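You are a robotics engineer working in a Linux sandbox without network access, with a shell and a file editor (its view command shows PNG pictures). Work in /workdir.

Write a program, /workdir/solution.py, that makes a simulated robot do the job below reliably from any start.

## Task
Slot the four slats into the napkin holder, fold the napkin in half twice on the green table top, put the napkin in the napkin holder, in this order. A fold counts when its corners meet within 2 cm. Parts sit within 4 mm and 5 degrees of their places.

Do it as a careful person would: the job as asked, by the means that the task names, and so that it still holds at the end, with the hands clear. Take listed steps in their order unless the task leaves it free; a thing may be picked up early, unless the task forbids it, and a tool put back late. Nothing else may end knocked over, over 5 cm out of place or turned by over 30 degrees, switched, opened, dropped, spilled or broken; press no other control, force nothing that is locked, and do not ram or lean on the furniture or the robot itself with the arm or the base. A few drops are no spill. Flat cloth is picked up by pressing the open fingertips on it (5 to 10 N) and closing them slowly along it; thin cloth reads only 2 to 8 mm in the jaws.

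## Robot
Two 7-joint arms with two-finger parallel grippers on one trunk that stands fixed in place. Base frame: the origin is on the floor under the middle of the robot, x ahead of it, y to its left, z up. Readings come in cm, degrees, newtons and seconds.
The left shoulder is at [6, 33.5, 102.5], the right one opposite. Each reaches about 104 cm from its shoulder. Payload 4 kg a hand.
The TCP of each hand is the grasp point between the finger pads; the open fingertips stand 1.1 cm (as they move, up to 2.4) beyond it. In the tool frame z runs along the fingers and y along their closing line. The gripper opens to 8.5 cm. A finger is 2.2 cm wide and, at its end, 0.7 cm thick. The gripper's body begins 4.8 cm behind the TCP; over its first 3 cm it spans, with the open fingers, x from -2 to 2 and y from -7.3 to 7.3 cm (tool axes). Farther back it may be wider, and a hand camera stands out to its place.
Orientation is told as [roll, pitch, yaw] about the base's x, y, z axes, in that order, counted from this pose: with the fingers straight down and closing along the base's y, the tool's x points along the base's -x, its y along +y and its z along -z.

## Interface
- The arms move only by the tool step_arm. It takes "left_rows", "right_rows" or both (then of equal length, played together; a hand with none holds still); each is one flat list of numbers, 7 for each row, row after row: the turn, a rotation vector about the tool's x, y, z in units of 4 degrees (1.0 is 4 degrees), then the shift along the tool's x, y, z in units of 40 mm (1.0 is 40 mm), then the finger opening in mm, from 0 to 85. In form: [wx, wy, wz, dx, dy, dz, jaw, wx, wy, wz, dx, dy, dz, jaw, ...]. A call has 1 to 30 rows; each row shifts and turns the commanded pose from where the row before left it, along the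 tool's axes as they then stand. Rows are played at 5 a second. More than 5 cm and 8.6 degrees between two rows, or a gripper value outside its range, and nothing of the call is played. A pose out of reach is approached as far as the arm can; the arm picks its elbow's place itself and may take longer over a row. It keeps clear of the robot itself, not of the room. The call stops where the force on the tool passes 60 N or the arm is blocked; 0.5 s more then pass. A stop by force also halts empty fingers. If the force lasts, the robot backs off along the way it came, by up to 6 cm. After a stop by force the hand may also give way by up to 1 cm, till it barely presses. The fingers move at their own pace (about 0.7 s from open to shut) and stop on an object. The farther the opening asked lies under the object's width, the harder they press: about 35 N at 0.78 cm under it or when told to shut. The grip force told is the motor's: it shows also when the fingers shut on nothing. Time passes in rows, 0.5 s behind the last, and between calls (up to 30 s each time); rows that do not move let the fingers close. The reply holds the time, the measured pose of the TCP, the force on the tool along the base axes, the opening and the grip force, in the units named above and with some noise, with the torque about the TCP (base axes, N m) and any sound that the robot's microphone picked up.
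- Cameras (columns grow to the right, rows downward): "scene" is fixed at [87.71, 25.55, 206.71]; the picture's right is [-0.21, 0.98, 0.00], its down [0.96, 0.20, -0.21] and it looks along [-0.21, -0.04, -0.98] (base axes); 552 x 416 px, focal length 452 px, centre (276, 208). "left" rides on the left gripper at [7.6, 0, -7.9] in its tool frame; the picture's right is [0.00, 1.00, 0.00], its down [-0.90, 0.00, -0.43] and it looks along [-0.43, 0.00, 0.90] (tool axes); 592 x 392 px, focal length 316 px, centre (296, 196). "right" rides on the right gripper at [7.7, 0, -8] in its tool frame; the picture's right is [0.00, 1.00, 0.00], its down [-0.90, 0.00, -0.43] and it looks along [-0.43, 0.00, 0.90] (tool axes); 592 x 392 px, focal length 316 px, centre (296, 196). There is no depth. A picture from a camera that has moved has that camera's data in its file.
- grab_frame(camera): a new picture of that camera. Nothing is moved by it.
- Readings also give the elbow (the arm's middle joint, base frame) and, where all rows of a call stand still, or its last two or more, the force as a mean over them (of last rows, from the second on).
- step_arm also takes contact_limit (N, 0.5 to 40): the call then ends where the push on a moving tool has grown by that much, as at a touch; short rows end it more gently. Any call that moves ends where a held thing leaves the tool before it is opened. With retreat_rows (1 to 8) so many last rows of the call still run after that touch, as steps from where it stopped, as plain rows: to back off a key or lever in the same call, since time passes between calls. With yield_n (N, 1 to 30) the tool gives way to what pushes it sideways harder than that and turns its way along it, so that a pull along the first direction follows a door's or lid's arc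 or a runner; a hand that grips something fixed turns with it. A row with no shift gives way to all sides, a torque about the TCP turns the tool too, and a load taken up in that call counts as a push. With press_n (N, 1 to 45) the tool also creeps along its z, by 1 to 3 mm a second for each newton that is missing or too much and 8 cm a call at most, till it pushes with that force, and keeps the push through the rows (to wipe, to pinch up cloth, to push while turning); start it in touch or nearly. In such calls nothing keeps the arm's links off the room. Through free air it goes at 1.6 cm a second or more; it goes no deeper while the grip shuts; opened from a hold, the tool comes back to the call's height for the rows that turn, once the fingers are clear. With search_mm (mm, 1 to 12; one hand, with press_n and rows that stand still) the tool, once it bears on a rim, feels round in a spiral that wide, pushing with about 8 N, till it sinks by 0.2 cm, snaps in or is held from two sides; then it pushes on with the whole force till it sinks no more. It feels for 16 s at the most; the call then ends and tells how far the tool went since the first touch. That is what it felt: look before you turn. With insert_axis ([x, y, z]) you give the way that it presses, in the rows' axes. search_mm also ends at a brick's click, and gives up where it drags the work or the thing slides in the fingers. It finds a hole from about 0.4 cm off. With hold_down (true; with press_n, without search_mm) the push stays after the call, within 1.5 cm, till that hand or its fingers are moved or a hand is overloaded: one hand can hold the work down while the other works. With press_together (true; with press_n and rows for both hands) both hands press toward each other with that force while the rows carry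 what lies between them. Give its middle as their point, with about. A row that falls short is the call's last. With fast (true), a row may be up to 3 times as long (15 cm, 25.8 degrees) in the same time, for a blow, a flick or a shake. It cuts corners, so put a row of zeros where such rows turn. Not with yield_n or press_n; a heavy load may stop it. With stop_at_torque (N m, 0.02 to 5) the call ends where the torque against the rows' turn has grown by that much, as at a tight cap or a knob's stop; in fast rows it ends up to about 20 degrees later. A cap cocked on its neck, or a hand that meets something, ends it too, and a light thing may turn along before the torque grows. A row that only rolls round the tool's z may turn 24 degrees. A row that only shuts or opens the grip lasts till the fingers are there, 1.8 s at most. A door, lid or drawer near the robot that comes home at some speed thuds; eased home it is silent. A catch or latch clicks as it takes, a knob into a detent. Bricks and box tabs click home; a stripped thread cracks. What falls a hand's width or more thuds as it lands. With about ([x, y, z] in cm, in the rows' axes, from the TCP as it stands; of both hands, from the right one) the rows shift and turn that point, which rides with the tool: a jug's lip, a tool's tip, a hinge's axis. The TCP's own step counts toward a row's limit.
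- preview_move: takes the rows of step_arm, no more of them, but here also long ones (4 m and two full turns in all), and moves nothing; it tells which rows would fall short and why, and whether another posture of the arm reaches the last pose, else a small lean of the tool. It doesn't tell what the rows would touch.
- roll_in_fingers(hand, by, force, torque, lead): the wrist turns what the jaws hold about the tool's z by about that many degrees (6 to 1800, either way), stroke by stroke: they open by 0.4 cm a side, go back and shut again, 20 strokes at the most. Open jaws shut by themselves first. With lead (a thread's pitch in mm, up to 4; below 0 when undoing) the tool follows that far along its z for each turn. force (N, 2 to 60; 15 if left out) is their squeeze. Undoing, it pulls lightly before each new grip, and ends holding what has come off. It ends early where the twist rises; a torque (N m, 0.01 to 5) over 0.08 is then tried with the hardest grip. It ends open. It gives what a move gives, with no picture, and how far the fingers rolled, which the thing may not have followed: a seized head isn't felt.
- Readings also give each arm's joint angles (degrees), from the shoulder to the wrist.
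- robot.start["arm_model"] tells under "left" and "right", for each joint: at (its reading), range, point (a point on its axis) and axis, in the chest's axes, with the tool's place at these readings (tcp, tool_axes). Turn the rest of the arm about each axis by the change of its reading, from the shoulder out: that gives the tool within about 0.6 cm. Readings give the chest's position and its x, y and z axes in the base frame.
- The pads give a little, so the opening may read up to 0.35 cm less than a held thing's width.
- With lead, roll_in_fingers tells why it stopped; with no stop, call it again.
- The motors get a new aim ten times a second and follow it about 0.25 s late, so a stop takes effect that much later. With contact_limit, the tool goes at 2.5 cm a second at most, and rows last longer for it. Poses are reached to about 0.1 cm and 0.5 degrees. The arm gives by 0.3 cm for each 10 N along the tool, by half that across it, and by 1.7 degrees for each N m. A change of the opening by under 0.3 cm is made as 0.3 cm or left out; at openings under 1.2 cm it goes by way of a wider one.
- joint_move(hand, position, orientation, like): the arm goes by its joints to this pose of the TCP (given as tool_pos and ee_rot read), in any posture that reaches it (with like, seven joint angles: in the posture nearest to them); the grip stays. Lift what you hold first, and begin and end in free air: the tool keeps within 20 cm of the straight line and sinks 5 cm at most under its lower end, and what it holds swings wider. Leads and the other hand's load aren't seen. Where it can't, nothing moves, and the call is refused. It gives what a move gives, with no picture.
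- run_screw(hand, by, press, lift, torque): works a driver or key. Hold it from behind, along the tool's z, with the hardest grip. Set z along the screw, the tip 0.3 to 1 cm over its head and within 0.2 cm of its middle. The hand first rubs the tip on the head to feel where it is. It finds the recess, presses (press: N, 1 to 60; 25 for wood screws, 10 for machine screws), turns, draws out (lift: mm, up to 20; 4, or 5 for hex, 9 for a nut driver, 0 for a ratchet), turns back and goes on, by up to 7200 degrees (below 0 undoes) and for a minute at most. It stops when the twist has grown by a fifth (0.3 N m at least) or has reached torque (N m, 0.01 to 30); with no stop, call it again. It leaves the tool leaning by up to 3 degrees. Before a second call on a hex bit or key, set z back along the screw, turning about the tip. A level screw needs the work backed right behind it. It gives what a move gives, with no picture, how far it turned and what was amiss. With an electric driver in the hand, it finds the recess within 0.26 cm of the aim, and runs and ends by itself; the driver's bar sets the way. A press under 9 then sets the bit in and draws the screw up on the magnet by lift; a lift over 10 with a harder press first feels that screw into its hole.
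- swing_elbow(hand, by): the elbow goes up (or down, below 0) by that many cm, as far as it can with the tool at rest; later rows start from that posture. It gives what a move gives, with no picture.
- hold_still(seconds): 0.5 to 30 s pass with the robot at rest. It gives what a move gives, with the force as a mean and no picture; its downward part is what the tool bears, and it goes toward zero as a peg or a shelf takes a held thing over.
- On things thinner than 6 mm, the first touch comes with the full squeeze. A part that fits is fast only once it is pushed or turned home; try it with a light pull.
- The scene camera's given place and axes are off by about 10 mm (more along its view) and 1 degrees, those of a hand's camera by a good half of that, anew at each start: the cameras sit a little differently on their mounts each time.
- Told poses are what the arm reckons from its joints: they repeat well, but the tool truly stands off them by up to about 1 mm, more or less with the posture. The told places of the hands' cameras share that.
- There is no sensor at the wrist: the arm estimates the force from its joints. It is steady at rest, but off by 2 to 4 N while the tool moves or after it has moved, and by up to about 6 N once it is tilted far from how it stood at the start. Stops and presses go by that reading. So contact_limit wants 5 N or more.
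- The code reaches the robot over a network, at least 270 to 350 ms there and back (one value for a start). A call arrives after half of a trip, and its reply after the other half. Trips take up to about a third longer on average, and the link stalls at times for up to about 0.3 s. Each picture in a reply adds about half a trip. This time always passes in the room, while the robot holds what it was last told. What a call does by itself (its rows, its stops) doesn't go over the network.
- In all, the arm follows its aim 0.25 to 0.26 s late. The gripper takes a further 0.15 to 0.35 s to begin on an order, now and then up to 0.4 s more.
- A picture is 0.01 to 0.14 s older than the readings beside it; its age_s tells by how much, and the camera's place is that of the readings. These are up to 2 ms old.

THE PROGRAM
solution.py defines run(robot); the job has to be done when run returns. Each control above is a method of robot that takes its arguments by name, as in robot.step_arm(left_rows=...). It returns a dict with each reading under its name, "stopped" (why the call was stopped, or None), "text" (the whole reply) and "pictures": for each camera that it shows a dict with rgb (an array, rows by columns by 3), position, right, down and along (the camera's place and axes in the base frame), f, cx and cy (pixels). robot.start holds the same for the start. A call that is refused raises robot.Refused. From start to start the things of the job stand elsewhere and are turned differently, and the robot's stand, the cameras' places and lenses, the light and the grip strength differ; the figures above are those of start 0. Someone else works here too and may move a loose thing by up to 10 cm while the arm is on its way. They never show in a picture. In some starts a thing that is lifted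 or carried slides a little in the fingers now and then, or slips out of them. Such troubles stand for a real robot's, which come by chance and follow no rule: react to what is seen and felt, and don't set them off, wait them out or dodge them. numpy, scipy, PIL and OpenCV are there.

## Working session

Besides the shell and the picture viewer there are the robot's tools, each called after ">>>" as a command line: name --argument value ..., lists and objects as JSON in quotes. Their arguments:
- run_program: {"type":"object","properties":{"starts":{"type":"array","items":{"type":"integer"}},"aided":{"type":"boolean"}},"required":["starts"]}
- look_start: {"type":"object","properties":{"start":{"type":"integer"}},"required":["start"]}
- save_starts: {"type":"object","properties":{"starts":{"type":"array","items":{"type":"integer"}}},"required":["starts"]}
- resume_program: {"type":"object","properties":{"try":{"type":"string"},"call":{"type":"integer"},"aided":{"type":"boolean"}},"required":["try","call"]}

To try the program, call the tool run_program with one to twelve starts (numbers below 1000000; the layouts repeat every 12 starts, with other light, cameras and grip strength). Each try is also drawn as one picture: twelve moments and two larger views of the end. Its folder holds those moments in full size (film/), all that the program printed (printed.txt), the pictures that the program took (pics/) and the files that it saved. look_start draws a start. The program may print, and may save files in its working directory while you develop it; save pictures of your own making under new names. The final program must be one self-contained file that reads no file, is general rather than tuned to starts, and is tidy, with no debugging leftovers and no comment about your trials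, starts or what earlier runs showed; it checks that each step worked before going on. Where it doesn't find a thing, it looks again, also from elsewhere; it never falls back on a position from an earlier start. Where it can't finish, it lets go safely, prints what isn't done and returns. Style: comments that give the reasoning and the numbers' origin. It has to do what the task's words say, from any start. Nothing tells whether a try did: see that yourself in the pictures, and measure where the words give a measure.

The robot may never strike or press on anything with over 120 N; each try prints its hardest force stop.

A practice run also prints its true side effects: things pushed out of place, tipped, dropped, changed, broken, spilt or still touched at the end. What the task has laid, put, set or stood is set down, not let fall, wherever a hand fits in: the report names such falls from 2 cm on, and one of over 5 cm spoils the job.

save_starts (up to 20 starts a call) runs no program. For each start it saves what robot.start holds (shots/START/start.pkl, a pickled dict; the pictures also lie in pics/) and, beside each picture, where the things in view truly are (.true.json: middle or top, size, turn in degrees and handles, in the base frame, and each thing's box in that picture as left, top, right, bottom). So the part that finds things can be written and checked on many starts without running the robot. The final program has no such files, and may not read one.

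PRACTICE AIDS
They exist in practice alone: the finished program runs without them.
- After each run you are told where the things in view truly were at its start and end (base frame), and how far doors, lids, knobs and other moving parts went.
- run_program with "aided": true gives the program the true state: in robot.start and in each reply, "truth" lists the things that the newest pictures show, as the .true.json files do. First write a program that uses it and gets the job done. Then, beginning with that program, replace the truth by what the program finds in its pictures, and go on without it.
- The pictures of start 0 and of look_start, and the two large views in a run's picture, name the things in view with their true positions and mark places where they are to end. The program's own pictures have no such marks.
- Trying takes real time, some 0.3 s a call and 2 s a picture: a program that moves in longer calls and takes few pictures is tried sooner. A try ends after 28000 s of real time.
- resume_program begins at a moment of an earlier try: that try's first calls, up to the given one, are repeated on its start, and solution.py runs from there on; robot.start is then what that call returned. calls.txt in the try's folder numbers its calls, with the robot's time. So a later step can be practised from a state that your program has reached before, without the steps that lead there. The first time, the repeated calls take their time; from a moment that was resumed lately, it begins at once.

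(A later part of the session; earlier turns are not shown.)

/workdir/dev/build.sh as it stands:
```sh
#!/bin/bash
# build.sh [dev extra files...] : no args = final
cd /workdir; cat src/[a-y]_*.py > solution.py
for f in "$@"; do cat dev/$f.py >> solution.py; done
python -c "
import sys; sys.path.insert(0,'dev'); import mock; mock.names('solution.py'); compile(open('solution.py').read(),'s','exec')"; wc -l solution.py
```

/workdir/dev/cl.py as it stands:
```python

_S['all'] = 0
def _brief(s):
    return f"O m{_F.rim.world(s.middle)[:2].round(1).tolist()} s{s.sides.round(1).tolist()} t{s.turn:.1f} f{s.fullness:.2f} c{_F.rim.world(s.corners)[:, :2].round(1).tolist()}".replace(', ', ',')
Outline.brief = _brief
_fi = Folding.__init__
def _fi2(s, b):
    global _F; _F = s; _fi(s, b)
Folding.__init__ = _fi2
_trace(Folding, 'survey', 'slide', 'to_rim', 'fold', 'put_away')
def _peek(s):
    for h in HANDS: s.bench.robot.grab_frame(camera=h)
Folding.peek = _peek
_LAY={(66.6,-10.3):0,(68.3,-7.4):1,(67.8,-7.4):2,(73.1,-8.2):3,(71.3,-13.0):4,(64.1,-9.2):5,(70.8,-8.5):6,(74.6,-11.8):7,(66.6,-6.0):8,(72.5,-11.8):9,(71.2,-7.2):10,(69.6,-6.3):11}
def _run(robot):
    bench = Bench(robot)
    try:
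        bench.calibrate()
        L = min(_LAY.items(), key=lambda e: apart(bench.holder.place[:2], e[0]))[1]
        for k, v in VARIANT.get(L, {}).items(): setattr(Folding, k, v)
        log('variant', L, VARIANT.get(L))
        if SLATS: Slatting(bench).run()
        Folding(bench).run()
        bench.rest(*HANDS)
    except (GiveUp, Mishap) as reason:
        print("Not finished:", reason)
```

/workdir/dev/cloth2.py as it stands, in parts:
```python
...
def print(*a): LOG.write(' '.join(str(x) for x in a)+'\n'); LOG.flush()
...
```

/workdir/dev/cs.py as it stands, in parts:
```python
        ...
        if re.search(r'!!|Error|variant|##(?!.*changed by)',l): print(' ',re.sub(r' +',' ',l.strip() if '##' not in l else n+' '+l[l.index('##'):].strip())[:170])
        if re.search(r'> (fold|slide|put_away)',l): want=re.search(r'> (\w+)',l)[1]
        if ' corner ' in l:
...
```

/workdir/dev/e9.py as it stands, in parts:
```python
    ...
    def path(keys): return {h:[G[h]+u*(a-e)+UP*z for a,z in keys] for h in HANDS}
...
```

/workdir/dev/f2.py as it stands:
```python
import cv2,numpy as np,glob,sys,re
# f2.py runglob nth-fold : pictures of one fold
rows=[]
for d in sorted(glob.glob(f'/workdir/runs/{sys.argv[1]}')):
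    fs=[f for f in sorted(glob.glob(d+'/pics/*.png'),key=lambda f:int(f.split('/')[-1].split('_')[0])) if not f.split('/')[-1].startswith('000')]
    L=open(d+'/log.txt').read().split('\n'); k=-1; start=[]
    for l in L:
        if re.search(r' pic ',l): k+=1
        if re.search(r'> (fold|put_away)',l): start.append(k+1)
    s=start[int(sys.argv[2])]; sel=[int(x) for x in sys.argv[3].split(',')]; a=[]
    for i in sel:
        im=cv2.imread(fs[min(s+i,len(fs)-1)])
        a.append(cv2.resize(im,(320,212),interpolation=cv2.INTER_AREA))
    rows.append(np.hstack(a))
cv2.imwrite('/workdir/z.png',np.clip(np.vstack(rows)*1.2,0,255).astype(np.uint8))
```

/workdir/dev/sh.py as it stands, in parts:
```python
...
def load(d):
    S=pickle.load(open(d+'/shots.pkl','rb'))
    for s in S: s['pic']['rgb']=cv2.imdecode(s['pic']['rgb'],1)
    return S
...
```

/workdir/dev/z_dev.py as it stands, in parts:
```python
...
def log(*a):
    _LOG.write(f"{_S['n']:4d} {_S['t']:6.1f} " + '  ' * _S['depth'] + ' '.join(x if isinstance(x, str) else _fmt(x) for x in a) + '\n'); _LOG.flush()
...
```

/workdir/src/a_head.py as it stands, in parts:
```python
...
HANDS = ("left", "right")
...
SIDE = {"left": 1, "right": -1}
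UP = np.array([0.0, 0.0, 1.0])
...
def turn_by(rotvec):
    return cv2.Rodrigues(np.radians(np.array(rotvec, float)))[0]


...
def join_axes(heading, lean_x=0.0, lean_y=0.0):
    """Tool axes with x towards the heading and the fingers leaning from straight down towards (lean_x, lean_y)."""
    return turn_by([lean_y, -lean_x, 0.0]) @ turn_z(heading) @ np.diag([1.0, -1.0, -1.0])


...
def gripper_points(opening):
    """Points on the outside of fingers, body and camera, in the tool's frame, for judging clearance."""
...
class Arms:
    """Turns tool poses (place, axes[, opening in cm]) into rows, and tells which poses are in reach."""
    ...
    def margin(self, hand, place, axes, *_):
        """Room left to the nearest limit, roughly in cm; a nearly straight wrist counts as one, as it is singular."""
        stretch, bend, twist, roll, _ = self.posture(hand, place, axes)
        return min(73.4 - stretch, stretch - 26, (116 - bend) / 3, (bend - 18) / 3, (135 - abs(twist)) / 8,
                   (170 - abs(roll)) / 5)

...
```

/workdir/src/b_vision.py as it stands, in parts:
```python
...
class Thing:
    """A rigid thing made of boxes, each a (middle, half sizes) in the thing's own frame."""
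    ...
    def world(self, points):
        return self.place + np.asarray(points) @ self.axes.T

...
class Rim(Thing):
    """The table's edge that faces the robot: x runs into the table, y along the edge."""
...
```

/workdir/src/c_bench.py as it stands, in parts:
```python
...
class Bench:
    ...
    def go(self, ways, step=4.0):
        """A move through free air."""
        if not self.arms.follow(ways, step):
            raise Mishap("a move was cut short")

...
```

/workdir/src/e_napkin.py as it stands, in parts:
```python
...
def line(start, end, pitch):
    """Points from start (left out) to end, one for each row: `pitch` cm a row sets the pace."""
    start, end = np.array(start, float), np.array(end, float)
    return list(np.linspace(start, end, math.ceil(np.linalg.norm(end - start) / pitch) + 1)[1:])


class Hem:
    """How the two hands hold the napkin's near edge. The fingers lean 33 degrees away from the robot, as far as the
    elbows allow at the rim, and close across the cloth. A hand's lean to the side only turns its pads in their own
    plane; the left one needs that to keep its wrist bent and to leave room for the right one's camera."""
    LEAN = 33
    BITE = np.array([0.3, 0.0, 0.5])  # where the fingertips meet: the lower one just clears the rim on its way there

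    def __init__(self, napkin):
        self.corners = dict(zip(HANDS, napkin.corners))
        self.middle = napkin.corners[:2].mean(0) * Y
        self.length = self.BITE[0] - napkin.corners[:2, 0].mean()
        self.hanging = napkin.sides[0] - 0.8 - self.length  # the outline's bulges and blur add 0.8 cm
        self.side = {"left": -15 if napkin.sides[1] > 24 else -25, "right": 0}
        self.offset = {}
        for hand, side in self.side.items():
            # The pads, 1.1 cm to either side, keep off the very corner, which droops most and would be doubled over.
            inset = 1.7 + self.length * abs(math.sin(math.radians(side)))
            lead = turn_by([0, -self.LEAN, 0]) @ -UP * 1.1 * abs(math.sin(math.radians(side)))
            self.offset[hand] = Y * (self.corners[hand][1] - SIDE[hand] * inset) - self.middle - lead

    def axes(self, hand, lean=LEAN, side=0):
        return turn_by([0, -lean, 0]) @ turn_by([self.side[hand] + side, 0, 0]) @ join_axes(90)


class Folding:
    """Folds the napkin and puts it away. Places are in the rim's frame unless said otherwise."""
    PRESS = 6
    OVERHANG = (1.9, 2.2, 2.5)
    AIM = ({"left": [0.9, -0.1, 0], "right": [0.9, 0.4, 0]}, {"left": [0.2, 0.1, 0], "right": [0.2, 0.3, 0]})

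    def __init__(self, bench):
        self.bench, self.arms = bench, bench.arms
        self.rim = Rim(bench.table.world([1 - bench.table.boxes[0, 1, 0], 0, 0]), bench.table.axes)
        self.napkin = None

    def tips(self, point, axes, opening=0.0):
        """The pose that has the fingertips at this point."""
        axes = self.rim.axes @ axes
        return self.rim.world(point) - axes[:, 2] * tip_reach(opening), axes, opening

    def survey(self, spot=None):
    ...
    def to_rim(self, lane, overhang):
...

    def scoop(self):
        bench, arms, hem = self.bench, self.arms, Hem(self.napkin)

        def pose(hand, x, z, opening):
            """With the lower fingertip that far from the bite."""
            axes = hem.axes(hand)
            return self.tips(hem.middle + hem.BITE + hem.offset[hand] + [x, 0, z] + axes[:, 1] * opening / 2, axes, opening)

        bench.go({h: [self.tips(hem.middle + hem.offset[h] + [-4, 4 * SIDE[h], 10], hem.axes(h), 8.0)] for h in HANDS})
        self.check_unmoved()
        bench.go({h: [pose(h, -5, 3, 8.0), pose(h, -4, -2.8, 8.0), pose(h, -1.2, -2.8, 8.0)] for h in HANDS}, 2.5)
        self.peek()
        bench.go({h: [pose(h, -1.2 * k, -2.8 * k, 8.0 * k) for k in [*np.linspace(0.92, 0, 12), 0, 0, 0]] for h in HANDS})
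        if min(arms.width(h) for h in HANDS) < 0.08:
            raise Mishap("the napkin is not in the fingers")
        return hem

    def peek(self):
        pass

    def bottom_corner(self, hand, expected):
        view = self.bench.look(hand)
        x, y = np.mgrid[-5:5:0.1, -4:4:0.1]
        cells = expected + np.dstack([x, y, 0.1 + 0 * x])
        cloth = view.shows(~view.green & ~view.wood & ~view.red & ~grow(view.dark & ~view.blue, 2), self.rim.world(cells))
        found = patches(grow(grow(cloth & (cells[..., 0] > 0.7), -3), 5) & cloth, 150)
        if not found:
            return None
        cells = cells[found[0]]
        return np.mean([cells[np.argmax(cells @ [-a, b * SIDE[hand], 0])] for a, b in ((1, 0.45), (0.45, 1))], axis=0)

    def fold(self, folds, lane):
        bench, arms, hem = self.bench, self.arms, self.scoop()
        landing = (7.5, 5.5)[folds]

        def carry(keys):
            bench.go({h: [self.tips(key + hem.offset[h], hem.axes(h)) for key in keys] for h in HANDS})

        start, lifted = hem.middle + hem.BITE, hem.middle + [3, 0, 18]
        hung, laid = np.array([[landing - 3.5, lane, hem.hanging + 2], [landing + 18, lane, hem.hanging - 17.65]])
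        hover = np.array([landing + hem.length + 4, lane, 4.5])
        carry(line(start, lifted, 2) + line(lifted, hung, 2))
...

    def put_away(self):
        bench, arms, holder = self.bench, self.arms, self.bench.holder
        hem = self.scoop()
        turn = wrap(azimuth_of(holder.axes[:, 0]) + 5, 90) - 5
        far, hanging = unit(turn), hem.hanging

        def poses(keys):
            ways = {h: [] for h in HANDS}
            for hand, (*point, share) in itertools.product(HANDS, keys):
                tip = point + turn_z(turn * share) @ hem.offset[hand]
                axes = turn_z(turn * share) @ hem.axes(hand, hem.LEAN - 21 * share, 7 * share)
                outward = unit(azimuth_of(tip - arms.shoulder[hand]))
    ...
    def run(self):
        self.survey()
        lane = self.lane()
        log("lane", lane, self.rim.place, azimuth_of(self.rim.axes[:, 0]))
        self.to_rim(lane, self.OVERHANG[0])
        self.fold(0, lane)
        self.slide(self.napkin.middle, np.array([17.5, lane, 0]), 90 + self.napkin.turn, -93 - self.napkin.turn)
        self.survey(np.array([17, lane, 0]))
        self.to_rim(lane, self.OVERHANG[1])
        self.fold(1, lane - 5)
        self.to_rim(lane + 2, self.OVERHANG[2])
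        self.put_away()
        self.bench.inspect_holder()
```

View /workdir/z.png

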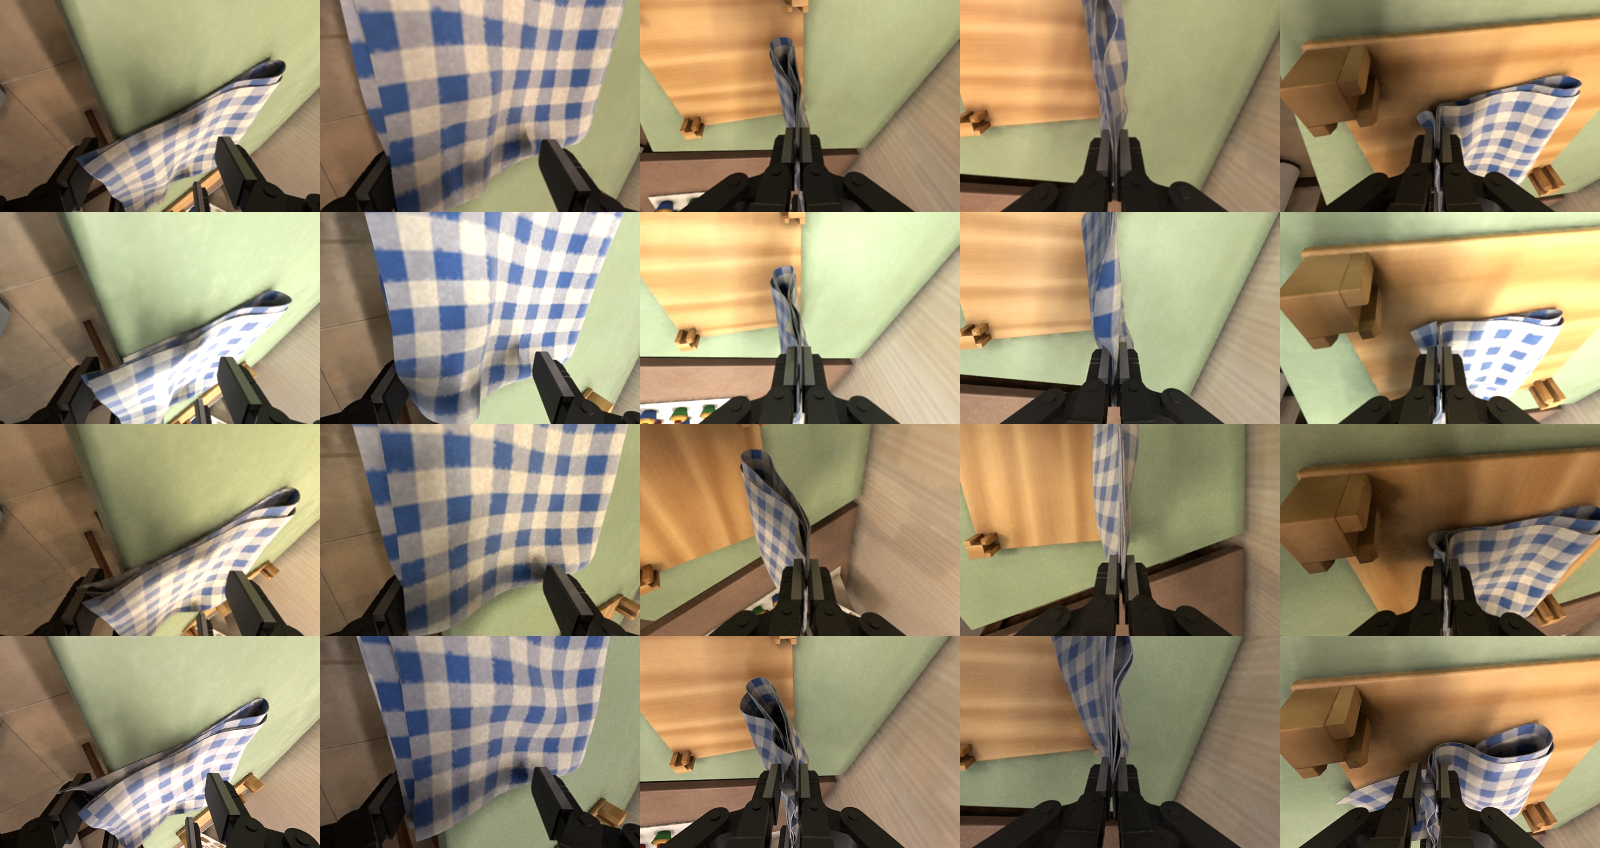

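```bash
cd /workdir; cp src/e_napkin.py dev/e_old.py; python - <<'E'
s=open('src/e_napkin.py').read()
a=s.index('class Hem:'); b=s.index('class Folding:')
s=s[:a]+'''class Hem:
    """How the two hands hold the napkin's near edge. The fingers lean 33 degrees away from the robot, as far as the
    elbows allow at the rim, and close across the cloth. A hand's lean to the side only turns its pads in their own
    plane; the left one needs that to keep its wrist bent and to leave room for the right one's camera."""
    LEAN = 33
    BITE = np.array([0.3, 0.0, 0.5])  # where the fingertips meet: the lower one just clears the rim on its way there

    def __init__(self, napkin, sides):
        self.corners = dict(zip(HANDS, napkin.corners))
        self.middle = napkin.corners[:2].mean(0) * Y
        self.length = self.BITE[0] - napkin.corners[:2, 0].mean()
        self.hanging = napkin.sides[0] - 0.8 - self.length  # the outline's bulges and blur add 0.8 cm
        self.side = dict(zip(HANDS, sides))

    def axes(self, hand, lean=LEAN, side=0):
        return turn_by([0, -lean, 0]) @ turn_by([self.side[hand] + side, 0, 0]) @ join_axes(90)

    def offset(self, hand, lean=LEAN):
        slant = abs(math.sin(math.radians(self.side[hand])))
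        # The pads, 1.1 cm to either side, keep off the very corner, which droops most and would be doubled over.
        inset = 1.7 + self.length * slant
        return Y * (self.corners[hand][1] - SIDE[hand] * inset) - self.middle + turn_by([0, -lean, 0]) @ UP * 1.1 * slant


'''+s[b:]
s=s.replace('hem.offset[hand]','hem.offset(hand)').replace('hem.offset[h]','hem.offset(h)')
s=s.replace('''    def scoop(self):
        bench, arms, hem = self.bench, self.arms, Hem(self.napkin)''','''    def scoop(self, sides):
        bench, arms, hem = self.bench, self.arms, Hem(self.napkin, sides)''')
s=s.replace('''        bench, arms, hem = self.bench, self.arms, self.scoop()
        landing''','''        bench, arms, hem = self.bench, self.arms, self.scoop(((-15, 0), (-25, 0))[folds])
        landing''')
s=s.replace("hem = self.scoop()\n","hem = self.scoop((-25, 0))\n")
s=s.replace('def bottom_corner(self, hand, expected):','def bottom_corner(self, hand, expected, outward=-1):').replace('cells @ [-a, b * SIDE[hand], 0]','cells @ [a * outward, b * SIDE[hand], 0]')
s=s.replace('''    def put_away(self):''','''    SIDES2, END_LEAN, AIM2, FAR = (-20, 25), 0, {"left": [0, 0, 0], "right": [0, 0, 0]}, 19.0

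    def fold_over(self):
        bench, arms, hem = self.bench, self.arms, self.scoop(self.SIDES2)
        lane, far = hem.middle[1], self.FAR

        def pose(hand, key):
            lean = key[3] * 5
            tip, axes, _ = self.tips(key[:3] + hem.offset(hand, lean), hem.axes(hand, lean))
            return tip, axes, 0

        keys = [np.r_[hem.middle + hem.BITE, hem.LEAN / 5]]
        for back, up, lean in ((far + 1, 3, 33), (far + 1.5, hem.hanging - far + 4.5, 20), (17, 14, 12), (14.5, 13, 6), (12, 11.7, 3), (9, 9.7, 0), (6.3, 7, self.END_LEAN)):
            keys += line(keys[-1], [far - back, lane, up, lean / 5], 1.2)
            if back == 17:
                bench.go({h: [pose(h, key) for key in keys[1:]] for h in HANDS})
                keys = keys[-1:]
                self.peek()
        bench.go({h: [pose(h, key) for key in keys[1:]] for h in HANDS})
        ways = {}
        for hand in HANDS:
            expected = np.array([far, hem.corners[hand][1], 0])
            corner = self.bottom_corner(hand, expected, 1)
            log("corner", hand, self.rim.world(expected), corner is not None and self.rim.world(corner))
            corner = expected if corner is None else corner
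            goal = np.array([corner[0] - hem.BITE[0] + hem.corners[hand][0], lane + corner[1] - expected[1], 0.9]) + self.AIM2[hand]
            goal = np.r_[goal, self.END_LEAN / 5]
            via = goal + [-1.1, 0, 2.7, 0]
            ways[hand] = [pose(hand, key) for key in [*np.linspace(keys[-1], via, 5)[1:], *np.linspace(via, goal, 5)[1:]]]
        bench.go(ways)
        self.peek()
        ways = {}
        for hand in HANDS:
            place, turned = arms.pose(hand)
            ways[hand] = [(place - turned[:, 1] * opening / 2 + self.rim.axes[:, 0] * ahead + UP * up, turned, opening)
                          for opening, ahead, up in [(1.6, 0, 0)] * 4 + [(2.6, 0, 0), (3.6, 0, 0), (4.4, 0, 0), (4.4, 0, 0), (4.4, 0.7, 0.4), (4.4, 1.4, 0.8), (4.4, 1.4, 2), (4.4, -2, 7)]]
        bench.go(ways)
        self.survey(np.array([far - 8, lane, 0]))

    def put_away(self):''')
s=s.replace('''        self.to_rim(lane, self.OVERHANG[1])
        self.fold(1, lane - 5)
''','''        self.to_rim(lane - 5, self.OVERHANG[1])
        self.fold_over()
''').replace("np.array([17.5, lane, 0]), 90","np.array([17.5, lane - 3, 0]), 90").replace("self.survey(np.array([17, lane, 0]))","self.survey(np.array([17, lane - 3, 0]))")
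open('src/e_napkin.py','w').write(s)
E
sed -i "s/'fold', 'put_away')/'fold', 'fold_over', 'put_away')/" dev/cl.py
echo 'SLATS = False
VARIANT = {}' > dev/var.py
grep -h "lane" runs/02[2-6]*/log.txt | cut -c1-80; cat dev/lib.py dev/kin.py dev/mock.py
```

```text
  36   81.0 lane -0.01 [49.92, 25.08, 74.18] -0.05
    self.fold(9, lane)
  35   79.8 lane -1.85 [49.86, 30.21, 74.05] 0.22
  38   81.0 lane 0.71 [49.83, 25.39, 74.04] -0.08
  38   82.8 lane -0.29 [49.84, 25.38, 74.04] -0.11
  35   79.7 lane 3.07 [49.84, 24.94, 74.05] -0.03
  36   79.0 lane -1.28 [49.78, 24.4, 74.07] -0.01
  35   77.2 lane -1.77 [49.87, 25.2, 74.04] 0.06
  35   79.0 lane 0.55 [49.88, 25.04, 74.07] 0.07
  36   78.5 lane -0.32 [49.94, 25.08, 74.17] 0.02
  35   79.0 lane -2.46 [49.78, 30.21, 74.05] 0.10
  36   77.9 lane -2.25 [49.83, 25.18, 74.09] -0.08
  36   78.7 lane -1.91 [49.8, 25.27, 74.06] -0.06
  35   79.2 lane -0.26 [49.9, 25.04, 74.18] -0.06
  35   79.6 lane -2.40 [49.8, 30.21, 74.05] 0.13
  36   77.0 lane -2.08 [49.88, 25.2, 74.08] -0.13
  36   79.0 lane -1.88 [49.8, 25.28, 74.08] -0.08
  36   78.3 lane -0.28 [49.95, 25.04, 74.17] 0.08
  35   78.5 lane -2.42 [49.79, 30.21, 74.05] 0.12
  36   76.4 lane -2.16 [49.82, 25.18, 74.09] -0.11
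  36   78.9 lane -1.90 [49.8, 25.28, 74.06] -0.06
import sys,time,json,glob,pickle; sys.path.insert(0,'/workdir/dev')
from sh import *
for f in sorted(glob.glob('/workdir/src/[a-y]_*.py')): exec(compile(open(f).read(),f,'exec'))
np.set_printoptions(precision=2,suppress=True,linewidth=200)
def paint(v):
    im=np.zeros(v.rgb.shape,np.uint8)+128
    for m,c in ((v.green,(0,160,0)),(v.wood,(230,200,120)),(v.red,(255,0,0)),(v.blue,(0,0,255)),(v.dark,(0,0,0))): im[m]=c
    return im
def pic(path):
    p=json.load(open(path[:-4]+'.json')); p['rgb']=cv2.imread(path)[...,::-1].copy(); return p
def draw(im,v,th,c=(255,255,0)):
    for px in th.outline(v)[1]: im[int(round(px[1])),int(round(px[0]))]=c
def rec(d):
    f=open(f'/workdir/runs/{d}/rec.pkl','rb'); out=[]
    while True:
        try: out.append(pickle.load(f))
        except EOFError: return out
class Replay:
    """Feeds a run's recorded replies back in (whatever is asked), as long as the kinds of calls agree."""
    class Refused(Exception): pass
    class End(BaseException): pass
    def __init__(s,d,stop=10**9):
        s.d=d; s.R=rec(d); s.i=0; s.stop=stop; s.start=s.R[0][2]
        for p in s.start['pictures'].values(): p['rgb']=cv2.imdecode(p['rgb'],1)
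        s.files=[f for f in sorted(glob.glob(f'/workdir/runs/{d}/pics/*.png'),key=lambda f:int(f.split('/')[-1].split('_')[0])) if not f.split('/')[-1].startswith('000')]
        s.picno={i:k for k,i in enumerate(i for i,r in enumerate(s.R) if r[0]=='grab_frame')}
    def picture(s,i):
        (c,p),=s.R[i][2]['pictures'].items(); f=s.files[s.picno[i]]; assert c in f,(i,c,f)
        return c,dict(p,rgb=cv2.imread(f)[...,::-1].copy())
    def view(s,i,cams): c,p=s.picture(i); return View(cams[c],p)
    def __getattr__(s,name):
        def g(**k):
            s.i+=1
            if s.i>s.stop or s.i>=len(s.R) or s.R[s.i][0]!=name: raise s.End(s.i,name)
            r=dict(s.R[s.i][2])
            if name=='grab_frame': r['pictures']=dict([s.picture(s.i)])
            return r
        return g
def calibrated(d):
    r=Replay(d); b=Bench(r); b.calibrate(); return r,b
def logged(d,pat): return [(int(l.split()[0]),l) for l in open(f'/workdir/runs/{d}/log.txt') if re.search(pat,l)]
def last_views(r,b,i,n): return [r.view(j,b.cameras) for j in [j for j in r.picno if j<=i][-n:]]
import numpy as np, cv2
class Kin:
    def __init__(s,start,hand):
        m=start['arm_model'][hand]; s.at=np.radians(m['at']); s.P=np.array(m['point'])+start['chest position']; s.A=np.array(m['axis'],float); s.A/=np.linalg.norm(s.A,axis=1)[:,None]
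        s.tcp=np.array(m['tcp'])+start['chest position']; s.R=np.array(m['tool_axes']).T; s.rng=np.radians(m['range'])
    def fk(s,q):
        R=np.eye(3); t=np.zeros(3); P=[];A=[]
        for p,a,d in zip(s.P,s.A,q-s.at):
            P.append(R@p+t); A.append(R@a); M=cv2.Rodrigues(a*d)[0]; t=R@(p-M@p)+t; R=R@M
        x=R@s.tcp+t; P=np.array(P);A=np.array(A)
        return x,R@s.R,np.vstack([np.cross(A,x-P).T/100,A.T]),P
    def step(s,q,p,R,W=None,k=0,lam=1e-4,pref=None):
        for _ in range(3):
            x,Rr,J,P=s.fk(q); e=np.r_[(p-x)/100,cv2.Rodrigues(R@Rr.T)[0].ravel()]
            Wi=np.eye(7) if W is None else np.diag(1/W)
            Jp=Wi@J.T@np.linalg.inv(J@Wi@J.T+lam*np.eye(6)); dq=Jp@e
            if k: dq+=k*(np.eye(7)-Jp@J)@(pref-q)
            q=np.clip(q+dq,*s.rng.T)
        return q
    def play(s,q,rows,**k):
        p,R,_,_=s.fk(q); out=[]
        for w in np.reshape(rows,(-1,7)):
            for t in (.5,1): q=s.step(q,p+R@w[3:6]*4*t,R@cv2.Rodrigues(np.radians(w[:3]*4*t))[0],**k)
            p=p+R@w[3:6]*4; R=R@cv2.Rodrigues(np.radians(w[:3]*4))[0]; out.append(q)
        return np.array(out)
"""dry run: kinematic robot with frozen truth and pictures. usage: mock.py [starts]"""
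import sys,pickle,json,glob,runpy,os,copy,numpy as np,builtins,symtable
from scipy.spatial.transform import Rotation as Rot
D=np.diag([-1.,1,-1])
class Mock:
    class Refused(Exception): pass
    def __init__(s,n):
        s.start=pickle.load(open(f'/workdir/shots/{n}/start.pkl','rb'))
        s.start['truth']=json.load(open(glob.glob(f'/workdir/shots/{n}/pics/*scene.true.json')[0]))['things']
        s.start['mock']=1; s.r=dict(s.start); s.calls=0
    def step_arm(s,**k):
        s.r=r=dict(s.r); n=0; s.calls+=1
        for h in('left','right'):
            if h+'_rows' not in k: continue
            rows=np.array(k[h+'_rows']).reshape(-1,7); assert 1<=len(rows)<=30 and n in(0,len(rows)); n=len(rows)
            p=np.array(r[h+'_tool_pos'],float); R=Rot.from_euler('xyz',r[h+'_ee_rot'],degrees=True).as_matrix()@D
            for w in rows:
                assert np.linalg.norm(w[3:6])*4<=5 and np.linalg.norm(w[:3])*4<=8.6 and 0<=w[6]<=85,w
                p=p+R@w[3:6]*4; R=R@Rot.from_rotvec(w[:3]*4,degrees=True).as_matrix()
            r[h+'_tool_pos']=p.tolist(); r[h+'_ee_rot']=Rot.from_matrix(R@D).as_euler('xyz',degrees=True).tolist(); r[h+'_width']=max(.2,rows[-1][6]/10)
        r['time']=r['time']+n*.2+.9; r['stopped']=None; r['text']=''; return r
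    def grab_frame(s,camera): return {'pictures':{camera:s.start['pictures'][camera]},'truth':s.start['truth'],'text':'','stopped':None}
    def hold_still(s,seconds): return s.r
def names(f):
    src=open(f).read(); top=symtable.symtable(src,f,'exec'); known={x.get_name() for x in top.get_symbols() if x.is_assigned() or x.is_imported() or x.is_namespace()}|set(dir(builtins))
    def walk(t):
        for x in t.get_symbols():
            if x.is_global() and x.is_referenced() and x.get_name() not in known: print('UNDEFINED',x.get_name(),'in',t.get_name())
        for c in t.get_children(): walk(c)
    walk(top)
if __name__=='__main__':
    names('/workdir/solution.py'); os.makedirs('/tmp/mock',exist_ok=True); os.chdir('/tmp/mock')
    for n in sys.argv[1:]:
        m=Mock(int(n)); runpy.run_path('/workdir/solution.py')['run'](m); print(n,'ok',m.calls,'calls',round(m.r['time']),'s',[l.strip()[8:].split(' n ')[0] for l in open('log.txt') if 'margins' in l][:0])
```

```bash
cd /workdir; cat > dev/dry.py <<'E'
import sys; sys.path.insert(0,'/workdir/dev')
from lib import *
import pickle, types
class R: start=pickle.load(open('/workdir/shots/0/start.pkl','rb'))
def log(*a): pass
import lib; lib.log=log
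class FB:
    def __init__(s,holder=None):
        s.arms=Arms(R); s.table=Thing([49.8+30,25,74],np.eye(3),[([0,0,-1.5],[30,60,1.5])]); s.out=[]; s.holder=holder; s.last={}
        s.arms.pose=lambda h: s.last[h][:2]; s.arms.width=lambda h:.3; s.arms.settle=lambda t=0:0
    def go(s,ways,step=4):
        s.out.append({h:min(s.arms.margin(h,*p) for p in w) for h,w in ways.items()}); s.last.update({h:w[-1] for h,w in ways.items()})
        if len(ways)==2:
            d=min(np.linalg.norm((a[0]+gripper_points((a+(0,))[2])@a[1].T)[::3,None]-(b[0]+gripper_points((b+(0,))[2])@b[1].T)[::3],axis=-1).min() for a,b in zip(ways['left'],ways['right']))
            s.out[-1]['gap']=d
    def show(s): return ' | '.join(' '.join('%.1f'%v for v in o.values()) for o in s.out)
def make(y,sides,overhang,holder=None,**k):
    b=FB(holder); f=Folding(b); f.rim=Rim([49.8,0,74],np.eye(3)); f.check_unmoved=lambda:0; f.bottom_corner=lambda *a:None; f.survey=lambda *a:0
    f.napkin=types.SimpleNamespace(corners=np.array([[-overhang,y+sides[1]/2,0],[-overhang,y-sides[1]/2,0],[0,0,0],[0,0,0]]),sides=np.array(sides))
    f.__dict__.update(k); return b,f
if __name__=='__main__':
  for y in (17,20,23):
    for S,L in (((-20,25),0),((-10,25),0),((-10,30),-10),((0,30),-10)):
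        b,f=make(y,(33,17),2.2,SIDES2=S,END_LEAN=L); f.fold_over(); print(y,S,L,b.show())
E
python dev/dry.py
```

```text
17 (-20, 25) 0 -1.4 -3.3 14.4 | -1.9 -4.4 6.5 | -1.6 -4.4 6.7 | -1.5 -5.9 7.4 | 7.9 5.6 7.4 | 12.6 5.7 7.4 | 11.6 6.3 7.4
17 (-10, 25) 0 -2.6 -3.3 13.2 | -4.8 -4.4 5.4 | -4.6 -4.4 5.5 | -4.6 -5.9 6.0 | 7.0 5.6 6.0 | 12.2 5.7 6.0 | 11.1 6.3 6.0
17 (-10, 30) -10 -2.6 -5.4 14.0 | -4.8 -5.6 6.3 | -4.6 -5.4 6.4 | -4.6 -5.6 6.9 | 7.0 4.8 6.9 | 7.0 2.1 6.9 | 7.6 2.7 6.9
17 (0, 30) -10 -2.7 -5.4 13.0 | -3.3 -5.6 5.5 | -3.2 -5.4 5.6 | -3.1 -5.6 5.9 | 7.5 4.8 5.9 | 6.4 2.1 5.9 | 6.9 2.7 5.9
20 (-20, 25) 0 -0.7 -1.9 14.4 | -1.2 -3.6 6.5 | -0.8 -3.5 6.7 | -0.7 -5.2 7.4 | 8.5 6.0 7.4 | 12.8 4.3 7.4 | 12.0 4.8 7.4
20 (-10, 25) 0 -2.0 -1.9 13.2 | -4.1 -3.6 5.4 | -3.9 -3.5 5.5 | -3.9 -5.2 6.0 | 7.2 6.0 6.0 | 12.3 4.3 6.0 | 11.2 4.8 6.0
20 (-10, 30) -10 -2.0 -5.1 14.0 | -4.1 -5.5 6.3 | -3.9 -5.6 6.4 | -3.9 -5.6 6.9 | 7.2 3.9 6.9 | 7.2 0.9 6.9 | 7.7 1.5 6.9
20 (0, 30) -10 -4.2 -5.1 13.0 | -4.0 -5.5 5.5 | -4.0 -5.6 5.6 | -4.0 -5.6 5.9 | 7.3 3.9 5.9 | 6.8 0.9 5.9 | 7.3 1.5 5.9
23 (-20, 25) 0 0.4 -1.5 14.4 | -0.4 -2.4 6.5 | 0.0 -2.4 6.7 | 0.1 -4.6 7.4 | 9.1 5.4 7.4 | 12.6 2.8 7.4 | 12.4 3.3 7.4
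23 (-10, 25) 0 -1.5 -1.5 13.2 | -3.4 -2.4 5.4 | -3.2 -2.4 5.5 | -3.1 -4.6 6.0 | 7.5 5.4 6.0 | 12.5 2.8 6.0 | 11.4 3.3 6.0
23 (-10, 30) -10 -1.5 -4.2 14.0 | -3.4 -5.2 6.3 | -3.2 -5.1 6.4 | -3.1 -5.3 6.9 | 7.5 2.5 6.9 | 7.2 -0.5 6.9 | 7.7 0.1 6.9
23 (0, 30) -10 -5.5 -4.2 13.0 | -4.8 -5.2 5.5 | -4.7 -5.1 5.6 | -4.9 -5.3 5.9 | 7.2 2.5 5.9 | 7.0 -0.5 5.9 | 7.5 0.1 5.9
```

```bash
cd /workdir; python - <<'E'
import sys; sys.path.insert(0,'/workdir/dev')
from dry import *
for y in (18,20,22,24):
    for S,L,F in (((-25,0),0,15),((-25,5),0,17),((-25,10),0,17),((-25,10),0,15),((-25,13),0,17)):
        b,f=make(y,(33,17),2.2,SIDES2=S,END_LEAN=L,FAR=F); f.fold_over(); print(y,S,L,F,b.show())
E
```

```text
18 (-25, 0) 0 15 -0.3 5.9 12.2 | -0.3 4.5 4.8 | 0.1 4.6 4.9 | 0.2 5.1 5.1 | 8.3 3.4 5.1 | 11.6 1.3 5.1 | 10.7 1.7 5.1
18 (-25, 5) 0 17 -0.3 3.6 12.6 | -0.3 2.3 4.8 | 0.1 2.3 4.9 | 0.2 2.8 5.3 | 8.6 3.6 5.3 | 12.4 1.3 5.3 | 11.5 1.8 5.3
18 (-25, 10) 0 17 -0.3 1.4 13.1 | -0.3 0.4 5.2 | 0.1 0.5 5.3 | 0.2 0.9 5.8 | 8.6 5.2 5.8 | 12.4 2.9 5.8 | 11.5 3.3 5.8
18 (-25, 10) 0 15 -0.3 1.4 13.1 | -0.3 0.4 5.2 | 0.1 0.5 5.3 | 0.2 0.9 5.8 | 8.3 6.8 5.8 | 11.6 4.5 5.8 | 10.7 5.0 5.8
18 (-25, 13) 0 17 -0.3 0.2 13.4 | -0.3 -0.3 5.5 | 0.1 -0.3 5.6 | 0.2 -0.3 6.2 | 8.6 6.1 6.2 | 12.4 3.7 6.2 | 11.5 4.2 6.2
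20 (-25, 0) 0 15 0.4 6.5 12.2 | 0.2 5.2 4.8 | 0.6 5.2 4.9 | 0.7 5.7 5.1 | 8.8 2.1 5.1 | 11.9 0.0 5.1 | 11.0 0.4 5.1
20 (-25, 5) 0 17 0.4 4.1 12.6 | 0.2 2.8 4.8 | 0.6 2.9 4.9 | 0.7 3.3 5.3 | 9.1 2.4 5.3 | 12.7 0.1 5.3 | 11.8 0.6 5.3
20 (-25, 10) 0 17 0.4 1.8 13.1 | 0.2 0.7 5.2 | 0.6 0.8 5.3 | 0.7 1.3 5.8 | 9.1 4.0 5.8 | 12.7 1.7 5.8 | 11.8 2.2 5.8
20 (-25, 10) 0 15 0.4 1.8 13.1 | 0.2 0.7 5.2 | 0.6 0.8 5.3 | 0.7 1.3 5.8 | 8.8 5.6 5.8 | 11.9 3.3 5.8 | 11.0 3.8 5.8
20 (-25, 13) 0 17 0.4 0.6 13.4 | 0.2 -0.2 5.5 | 0.6 -0.2 5.6 | 0.7 0.2 6.2 | 9.1 5.0 6.2 | 12.7 2.6 6.2 | 11.8 3.1 6.2
22 (-25, 0) 0 15 1.2 7.1 12.2 | 0.8 5.9 4.8 | 1.2 5.9 4.9 | 1.3 6.4 5.1 | 9.3 0.8 5.1 | 12.3 -1.3 5.1 | 11.4 -0.8 5.1
22 (-25, 5) 0 17 1.2 4.7 12.6 | 0.8 3.4 4.8 | 1.2 3.4 4.9 | 1.3 3.9 5.3 | 9.6 1.1 5.3 | 13.1 -1.1 5.3 | 12.2 -0.7 5.3
22 (-25, 10) 0 17 1.2 2.3 13.1 | 0.8 1.2 5.2 | 1.2 1.2 5.3 | 1.3 1.7 5.8 | 9.6 2.8 5.8 | 13.1 0.5 5.8 | 12.2 1.0 5.8
22 (-25, 10) 0 15 1.2 2.3 13.1 | 0.8 1.2 5.2 | 1.2 1.2 5.3 | 1.3 1.7 5.8 | 9.3 4.3 5.8 | 12.3 2.1 5.8 | 11.4 2.6 5.8
22 (-25, 13) 0 17 1.2 1.0 13.4 | 0.8 0.0 5.5 | 1.2 0.1 5.6 | 1.3 0.5 6.2 | 9.6 3.8 6.2 | 13.1 1.5 6.2 | 12.2 2.0 6.2
24 (-25, 0) 0 15 2.1 7.8 12.2 | 1.3 6.6 4.8 | 1.8 6.7 4.9 | 1.9 7.1 5.1 | 9.8 -0.5 5.1 | 12.6 -2.6 5.1 | 11.8 -2.2 5.1
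24 (-25, 5) 0 17 2.1 5.3 12.6 | 1.3 4.0 4.8 | 1.8 4.1 4.9 | 1.9 4.5 5.3 | 10.1 -0.2 5.3 | 13.2 -2.3 5.3 | 12.6 -1.9 5.3
24 (-25, 10) 0 17 2.1 2.9 13.1 | 1.3 1.6 5.2 | 1.8 1.7 5.3 | 1.9 2.2 5.8 | 10.1 1.6 5.8 | 13.2 -0.7 5.8 | 12.6 -0.2 5.8
24 (-25, 10) 0 15 2.1 2.9 13.1 | 1.3 1.6 5.2 | 1.8 1.7 5.3 | 1.9 2.2 5.8 | 9.8 3.1 5.8 | 12.6 0.9 5.8 | 11.8 1.3 5.8
24 (-25, 13) 0 17 2.1 1.5 13.4 | 1.3 0.4 5.5 | 1.8 0.4 5.6 | 1.9 0.9 6.2 | 10.1 2.6 6.2 | 13.2 0.3 6.2 | 12.6 0.8 6.2
```

```bash
cd /workdir; python - <<'E'
s=open('src/e_napkin.py').read()
s=s.replace('= (-20, 25), 0, {"left": [0, 0, 0], "right": [0, 0, 0]}, 19.0','= (-25, 10), 0, {"left": [0, 0, 0], "right": [0, 0, 0]}, 17.0')
s=s.replace("self.to_rim(lane - 5, self.OVERHANG[1])","self.to_rim(20.5 - self.rim.place[1], self.OVERHANG[1])")
s=s.replace('''AIM = ({"left": [0.9, -0.1, 0], "right": [0.9, 0.4, 0]}''','''AIM = ({"left": [0.6, -0.1, 0], "right": [0.6, 0.4, 0]}''')
open('src/e_napkin.py','w').write(s)
s=open('dev/cs.py').read()
s=s.replace("r'> (fold|slide|put_away)'","r'> (fold|slide|put_away)'")
open('dev/cs.py','w').write(s)
E
echo 'SLATS = False
VARIANT = {1: dict(FAR=15.5), 9: dict(FAR=15.5)}' > dev/var.py; dev/build.sh z_dev cl var
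```

```text
UNDEFINED _F in _brief
1490 solution.py
```

>>> run_program --starts '[12,13,19,21]' --aided true

```text
start 12: the program ran to its end; ended at 302 s after 138 calls; force stops 0; side effects: none; picture: runs/027_start12/film.png
truly, at the start (base frame, cm): napkin holder middle [66.6, -10.3, 76.1], turned -163.0 degrees; side slat middle [60.1, 56.7, 76.6], turned -126.0 degrees; side slat middle [62.8, 54.7, 76.6], turned -126.0 degrees; side slat middle [65.6, 52.7, 76.6], turned -126.0 degrees; side slat middle [68.3, 50.7, 76.6], turned -126.0 degrees; napkin middle [67.0, 25.1, 74.0], its own corners [[51.0, 42.4, 74.1], [50.0, 10.1, 74.1], [82.2, 8.5, 74.1], [83.2, 40.8, 74.1]], 100% lying open; green table top top [79.8, 25.0, 74.0], turned -90.0 degrees; napkin holder top [66.6, -10.3, 75.0], turned -163.0 degrees; slotted block middle [64.2, 53.7, 74.9], turned -126.0 degrees
truly, at the end (base frame, cm): napkin holder middle [66.6, -10.3, 76.1], turned -163.0 degrees; side slat middle [60.1, 56.7, 76.6], turned -126.0 degrees; side slat middle [62.8, 54.7, 76.6], turned -126.0 degrees; side slat middle [65.6, 52.7, 76.6], turned -126.0 degrees; side slat middle [68.3, 50.7, 76.6], turned -126.0 degrees; napkin middle [63.6, -13.7, 75.7], its own corners [[71.9, -6.7, 75.1], [72.2, -8.6, 75.3], [70.6, -4.7, 75.1], [69.1, -5.6, 75.1]], 27% lying open; green table top top [79.8, 25.0, 74.0], turned -90.0 degrees; napkin holder top [66.6, -10.3, 75.0], turned -163.0 degrees; blue cased muffin middle [48.3, -61.5, 77.1], turned -129.0 degrees; red cased muffin middle [48.3, -69.5, 77.1], turned 106.0 degrees; green cased muffin middle [56.3, -61.5, 77.1], turned 12.0 degrees; blue cased muffin middle [56.3, -69.5, 77.1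], turned -113.0 degrees; green cased muffin middle [64.3, -61.5, 77.1], turned -160.0 degrees; slotted block middle [64.2, 53.7, 74.9], turned -126.0 degrees; muffin board middle [60.3, -69.5, 74.4], turned -90.0 degrees; red cased muffin middle [64.3, -69.5, 77.1], turned 90.0 degrees

start 13: the program ran to its end; ended at 260 s after 118 calls; force stops 0; side effects: none; picture: runs/027_start13/film.png
truly, at the start (base frame, cm): napkin holder middle [68.3, -7.4, 76.1], turned 18.0 degrees; side slat middle [57.0, 60.3, 76.6], turned -104.0 degrees; side slat middle [60.3, 59.5, 76.6], turned -104.0 degrees; side slat middle [63.6, 58.7, 76.6], turned -104.0 degrees; side slat middle [66.9, 57.9, 76.6], turned -104.0 degrees; napkin middle [74.6, 28.8, 74.0], its own corners [[58.4, 45.9, 74.1], [57.7, 13.6, 74.1], [90.0, 12.3, 74.1], [90.6, 44.6, 74.1]], 100% lying open; green table top top [79.8, 30.0, 74.0], turned -90.0 degrees; napkin holder top [68.3, -7.4, 75.0], turned 18.0 degrees; slotted block middle [62.0, 59.1, 74.9], turned -104.0 degrees
truly, at the end (base frame, cm): napkin holder middle [68.3, -7.4, 76.1], turned 18.0 degrees; side slat middle [57.0, 60.3, 76.6], turned -104.0 degrees; side slat middle [60.3, 59.5, 76.6], turned -104.0 degrees; side slat middle [63.6, 58.7, 76.6], turned -104.0 degrees; side slat middle [66.9, 57.9, 76.6], turned -104.0 degrees; napkin middle [54.9, 28.4, 74.3], its own corners [[62.6, 36.0, 74.2], [63.4, 35.5, 74.2], [63.2, 35.8, 74.2], [62.6, 35.2, 74.1]], 27% lying open; green table top top [79.8, 30.0, 74.0], turned -90.0 degrees; napkin holder top [68.3, -7.4, 75.0], turned 18.0 degrees; blue cased muffin middle [48.3, -56.5, 77.1], turned -129.0 degrees; red cased muffin middle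 [48.3, -64.5, 77.1], turned 106.0 degrees; green cased muffin middle [56.3, -56.5, 77.1], turned 12.0 degrees; slotted block middle [62.0, 59.1, 74.9], turned -104.0 degrees; muffin board middle [60.3, -64.5, 74.4], turned -90.0 degrees
Not finished: a move was cut short

start 19: the program ran to its end; ended at 296 s after 138 calls; force stops 0; side effects: none; picture: runs/027_start19/film.png
truly, at the start (base frame, cm): napkin holder middle [74.7, -11.8, 76.1], turned 75.0 degrees; side slat middle [63.4, 54.6, 76.6], turned -97.0 degrees; side slat middle [66.8, 54.1, 76.6], turned -97.0 degrees; side slat middle [70.2, 53.7, 76.6], turned -97.0 degrees; side slat middle [73.5, 53.3, 76.6], turned -97.0 degrees; napkin middle [67.2, 26.1, 74.0], its own corners [[51.0, 43.3, 74.1], [50.3, 11.0, 74.1], [82.6, 9.7, 74.1], [83.2, 42.0, 74.1]], 100% lying open; green table top top [79.8, 25.0, 74.0], turned -90.0 degrees; napkin holder top [74.7, -11.8, 75.0], turned 75.0 degrees; slotted block middle [68.5, 53.9, 74.9], turned -97.0 degrees
truly, at the end (base frame, cm): napkin holder middle [74.7, -11.8, 76.1], turned 75.0 degrees; side slat middle [63.4, 54.6, 76.6], turned -97.0 degrees; side slat middle [66.8, 54.1, 76.6], turned -97.0 degrees; side slat middle [70.2, 53.7, 76.6], turned -97.0 degrees; side slat middle [73.5, 53.3, 76.6], turned -97.0 degrees; napkin middle [72.7, -12.7, 75.8], its own corners [[81.1, -11.4, 75.1], [82.7, -11.7, 75.1], [81.7, -6.9, 75.1], [80.7, -7.3, 75.1]], 27% lying open; green table top top [79.8, 25.0, 74.0], turned -90.0 degrees; napkin holder top [74.7, -11.8, 75.0], turned 75.0 degrees; blue cased muffin middle [48.3, -61.5, 77.1], turned -129.0 degrees; green cased muffin middle [56.3, -61.5, 77.1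], turned 12.0 degrees; green cased muffin middle [64.3, -61.5, 77.1], turned -160.0 degrees; muffin board middle [60.3, -69.5, 74.4], turned -90.0 degrees; slotted block middle [68.5, 53.9, 74.9], turned -97.0 degrees; blue cased muffin middle [72.3, -61.5, 77.1], turned -176.0 degrees; green cased muffin middle [72.3, -69.5, 77.1], turned -35.0 degrees

start 21: the program ran to its end; ended at 303 s after 141 calls; force stops 0; side effects: none; picture: runs/027_start21/film.png
truly, at the start (base frame, cm): napkin holder middle [72.5, -11.8, 76.1], turned -162.0 degrees; side slat middle [57.9, 57.2, 76.6], turned -74.0 degrees; side slat middle [61.1, 58.1, 76.6], turned -74.0 degrees; side slat middle [64.4, 59.1, 76.6], turned -74.0 degrees; side slat middle [67.7, 60.0, 76.6], turned -74.0 degrees; napkin middle [70.3, 24.9, 74.0], its own corners [[53.8, 41.9, 74.1], [53.6, 9.5, 74.1], [85.9, 8.6, 74.1], [86.2, 41.0, 74.1]], 100% lying open; green table top top [79.8, 25.0, 74.0], turned -90.0 degrees; napkin holder top [72.5, -11.8, 75.0], turned -162.0 degrees; slotted block middle [62.8, 58.6, 74.9], turned -74.0 degrees
truly, at the end (base frame, cm): napkin holder middle [72.5, -11.8, 76.1], turned -162.0 degrees; side slat middle [57.9, 57.2, 76.6], turned -74.0 degrees; side slat middle [61.1, 58.1, 76.6], turned -74.0 degrees; side slat middle [64.4, 59.1, 76.6], turned -74.0 degrees; side slat middle [67.7, 60.0, 76.6], turned -74.0 degrees; napkin middle [69.1, -13.5, 75.4], its own corners [[75.0, -4.1, 75.1], [75.1, -4.7, 75.6], [73.9, -4.5, 75.5], [75.1, -4.9, 75.1]], 26% lying open; green table top top [79.8, 25.0, 74.0], turned -90.0 degrees; napkin holder top [72.5, -11.8, 75.0], turned -162.0 degrees; blue cased muffin middle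 [48.3, -61.5, 77.1], turned -129.0 degrees; slotted block middle [62.8, 58.6, 74.9], turned -74.0 degrees; muffin board middle [60.3, -69.5, 74.4], turned -90.0 degrees
```

```bash
cd /workdir; python dev/cs.py '027*' | cut -c1-200; python dev/f2.py '027*' 1 2,3,4,5,6,7
```

```text
== 027_start12
  31 71.8 variant 0 None
    59 left seen-exp [0.2 0.4] true-seen [[0.1, 0.2]]
    61 right seen-exp [-0.1  0.1] true-seen [[-0.0, -0.1]]
   69 fold [0.6,0.4] [-0.2,0.8] top 75.6 s[17.0,33.4] t-0.1 f0.92
   78 slide [0.4,-0.5] [0.8,0.2] top 75.6 s[33.0,16.9] t-1.4 f0.92
   87 slide [0.5,-0.6] [0.7,0.2] top 75.6 s[33.3,16.9] t0.7 f0.92
    99 left seen-exp [0.4 0.4] true-seen [[0.4, -0.4], [-0.1, 0.1]]
    101 right seen-exp [1.1 0.7] true-seen []
   109 fold_over max 1.5 [[0.5,-0.2],[-0.1,0.0],[-0.3,0.0],[-0.1,0.2]] top 77.7 s[16.6,17.8] t-1.8 f0.87
   118 slide max 1.6 [[0.4,-0.2],[-0.1,0.0],[-0.3,0.0],[-0.2,0.2]] top 77.3 s[16.9,17.3] t-3.9 f0.89
   137 put_away max 4.3 [[1.0,-0.3],[1.2,-2.2],[-0.4,1.7],[-1.9,0.8]] top 78.4 
== 027_start13
  30 73.0 variant 1 {FAR:15.50}
    58 left seen-exp [ 0.1 -0.2] true-seen [[0.0, -0.1]]
    60 right seen-exp [-0.1 -0.8] true-seen [[0.1, 0.0]]
   68 fold [-0.7,0.0] [0.3,0.4] top 75.9 s[17.0,33.1] t-0.0 f0.93
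   77 slide [0.0,0.6] [0.4,-0.2] top 75.9 s[32.8,16.8] t-0.3 f0.92
   86 slide [0.0,0.7] [0.2,-0.3] top 75.9 s[33.1,16.9] t1.9 f0.92
    101 left seen-exp [-0.   1.7] true-seen [[0.1, -0.1], [0.2, -0.8]]
    103 right seen-exp [1.2 1.3] true-seen []
   111 fold_over max 0.9 [[-0.3,0.4],[0.4,-0.1],[0.3,0.2],[-0.4,-0.4]] top 77.1 s[17.4,17.0] t0.0 f0.88
  117 ## stopped in row 3 (left hand): the held thing left the tool; the commanded pose is now the measured one
  118 259.5 !! Mishap a move was cut short [run:1371, to_rim:1210, slide:1202, go:608]
== 027_start19
  31 72.9 variant 7 None
    59 left seen-exp [0.5 0.3] true-seen [[0.1, 0.3]]
    61 right seen-exp [0.2 0.2] true-seen [[0.2, 0.0]]
   69 fold [0.2,0.0] [-0.4,0.7] top 75.8 s[16.8,33.3] t0.5 f0.92
   78 slide [0.1,-0.2] [0.7,0.4] top 75.9 s[33.0,16.6] t-1.8 f0.92
   87 slide [0.0,-0.2] [0.5,0.4] top 75.9 s[33.1,16.6] t1.5 f0.92
    99 left seen-exp [-0.1  0.8] true-seen [[0.2, -0.2], [-0.0, 0.0]]
    101 right seen-exp [0.8 1.3] true-seen []
   109 fold_over max 1.5 [[0.3,0.1],[-0.1,-0.1],[-0.3,-0.3],[0.0,0.3]] top 76.4 s[16.4,17.2] t-0.0 f0.91
   118 slide max 1.5 [[0.3,0.1],[-0.0,-0.0],[-0.3,-0.2],[0.1,0.2]] top 76.3 s[16.6,17.2] t-0.9 f0.91
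   137 put_away max 4.9 [[-0.5,-2.1],[1.2,-2.4],[0.2,2.4],[-0.8,2.0]] top 78.4 
== 027_start21
  31 72.8 variant 9 {FAR:15.50}
    59 left seen-exp [0.1 0.3] true-seen [[0.2, 0.0]]
    61 right seen-exp [0.2 0.1] true-seen [[-0.1, -0.2]]
   69 fold [0.5,0.3] [-0.3,0.7] top 75.7 s[16.9,33.2] t-0.0 f0.92
   78 slide [0.3,-0.6] [0.8,0.2] top 75.7 s[33.0,16.6] t-0.6 f0.93
   87 slide [0.3,-0.6] [0.6,0.3] top 75.7 s[33.1,16.8] t1.5 f0.92
    102 left seen-exp [0.  0.3] true-seen [[0.1, -0.3], [0.0, -0.1]]
    104 right seen-exp [0.7 0.8] true-seen []
   112 fold_over max 1.5 [[0.4,0.0],[-0.1,0.0],[-0.4,-0.2],[0.2,0.1]] top 76.7 s[16.5,16.9] t-0.8 f0.92
   121 slide max 1.5 [[0.4,-0.1],[-0.1,0.0],[-0.5,-0.2],[0.2,0.1]] top 76.5 s[16.6,16.7] t-4.1 f0.93
   140 put_away max 1.3 [[0.2,0.5],[0.3,-0.1],[-0.9,0.1],[0.3,-0.3]] top 78.0 
```

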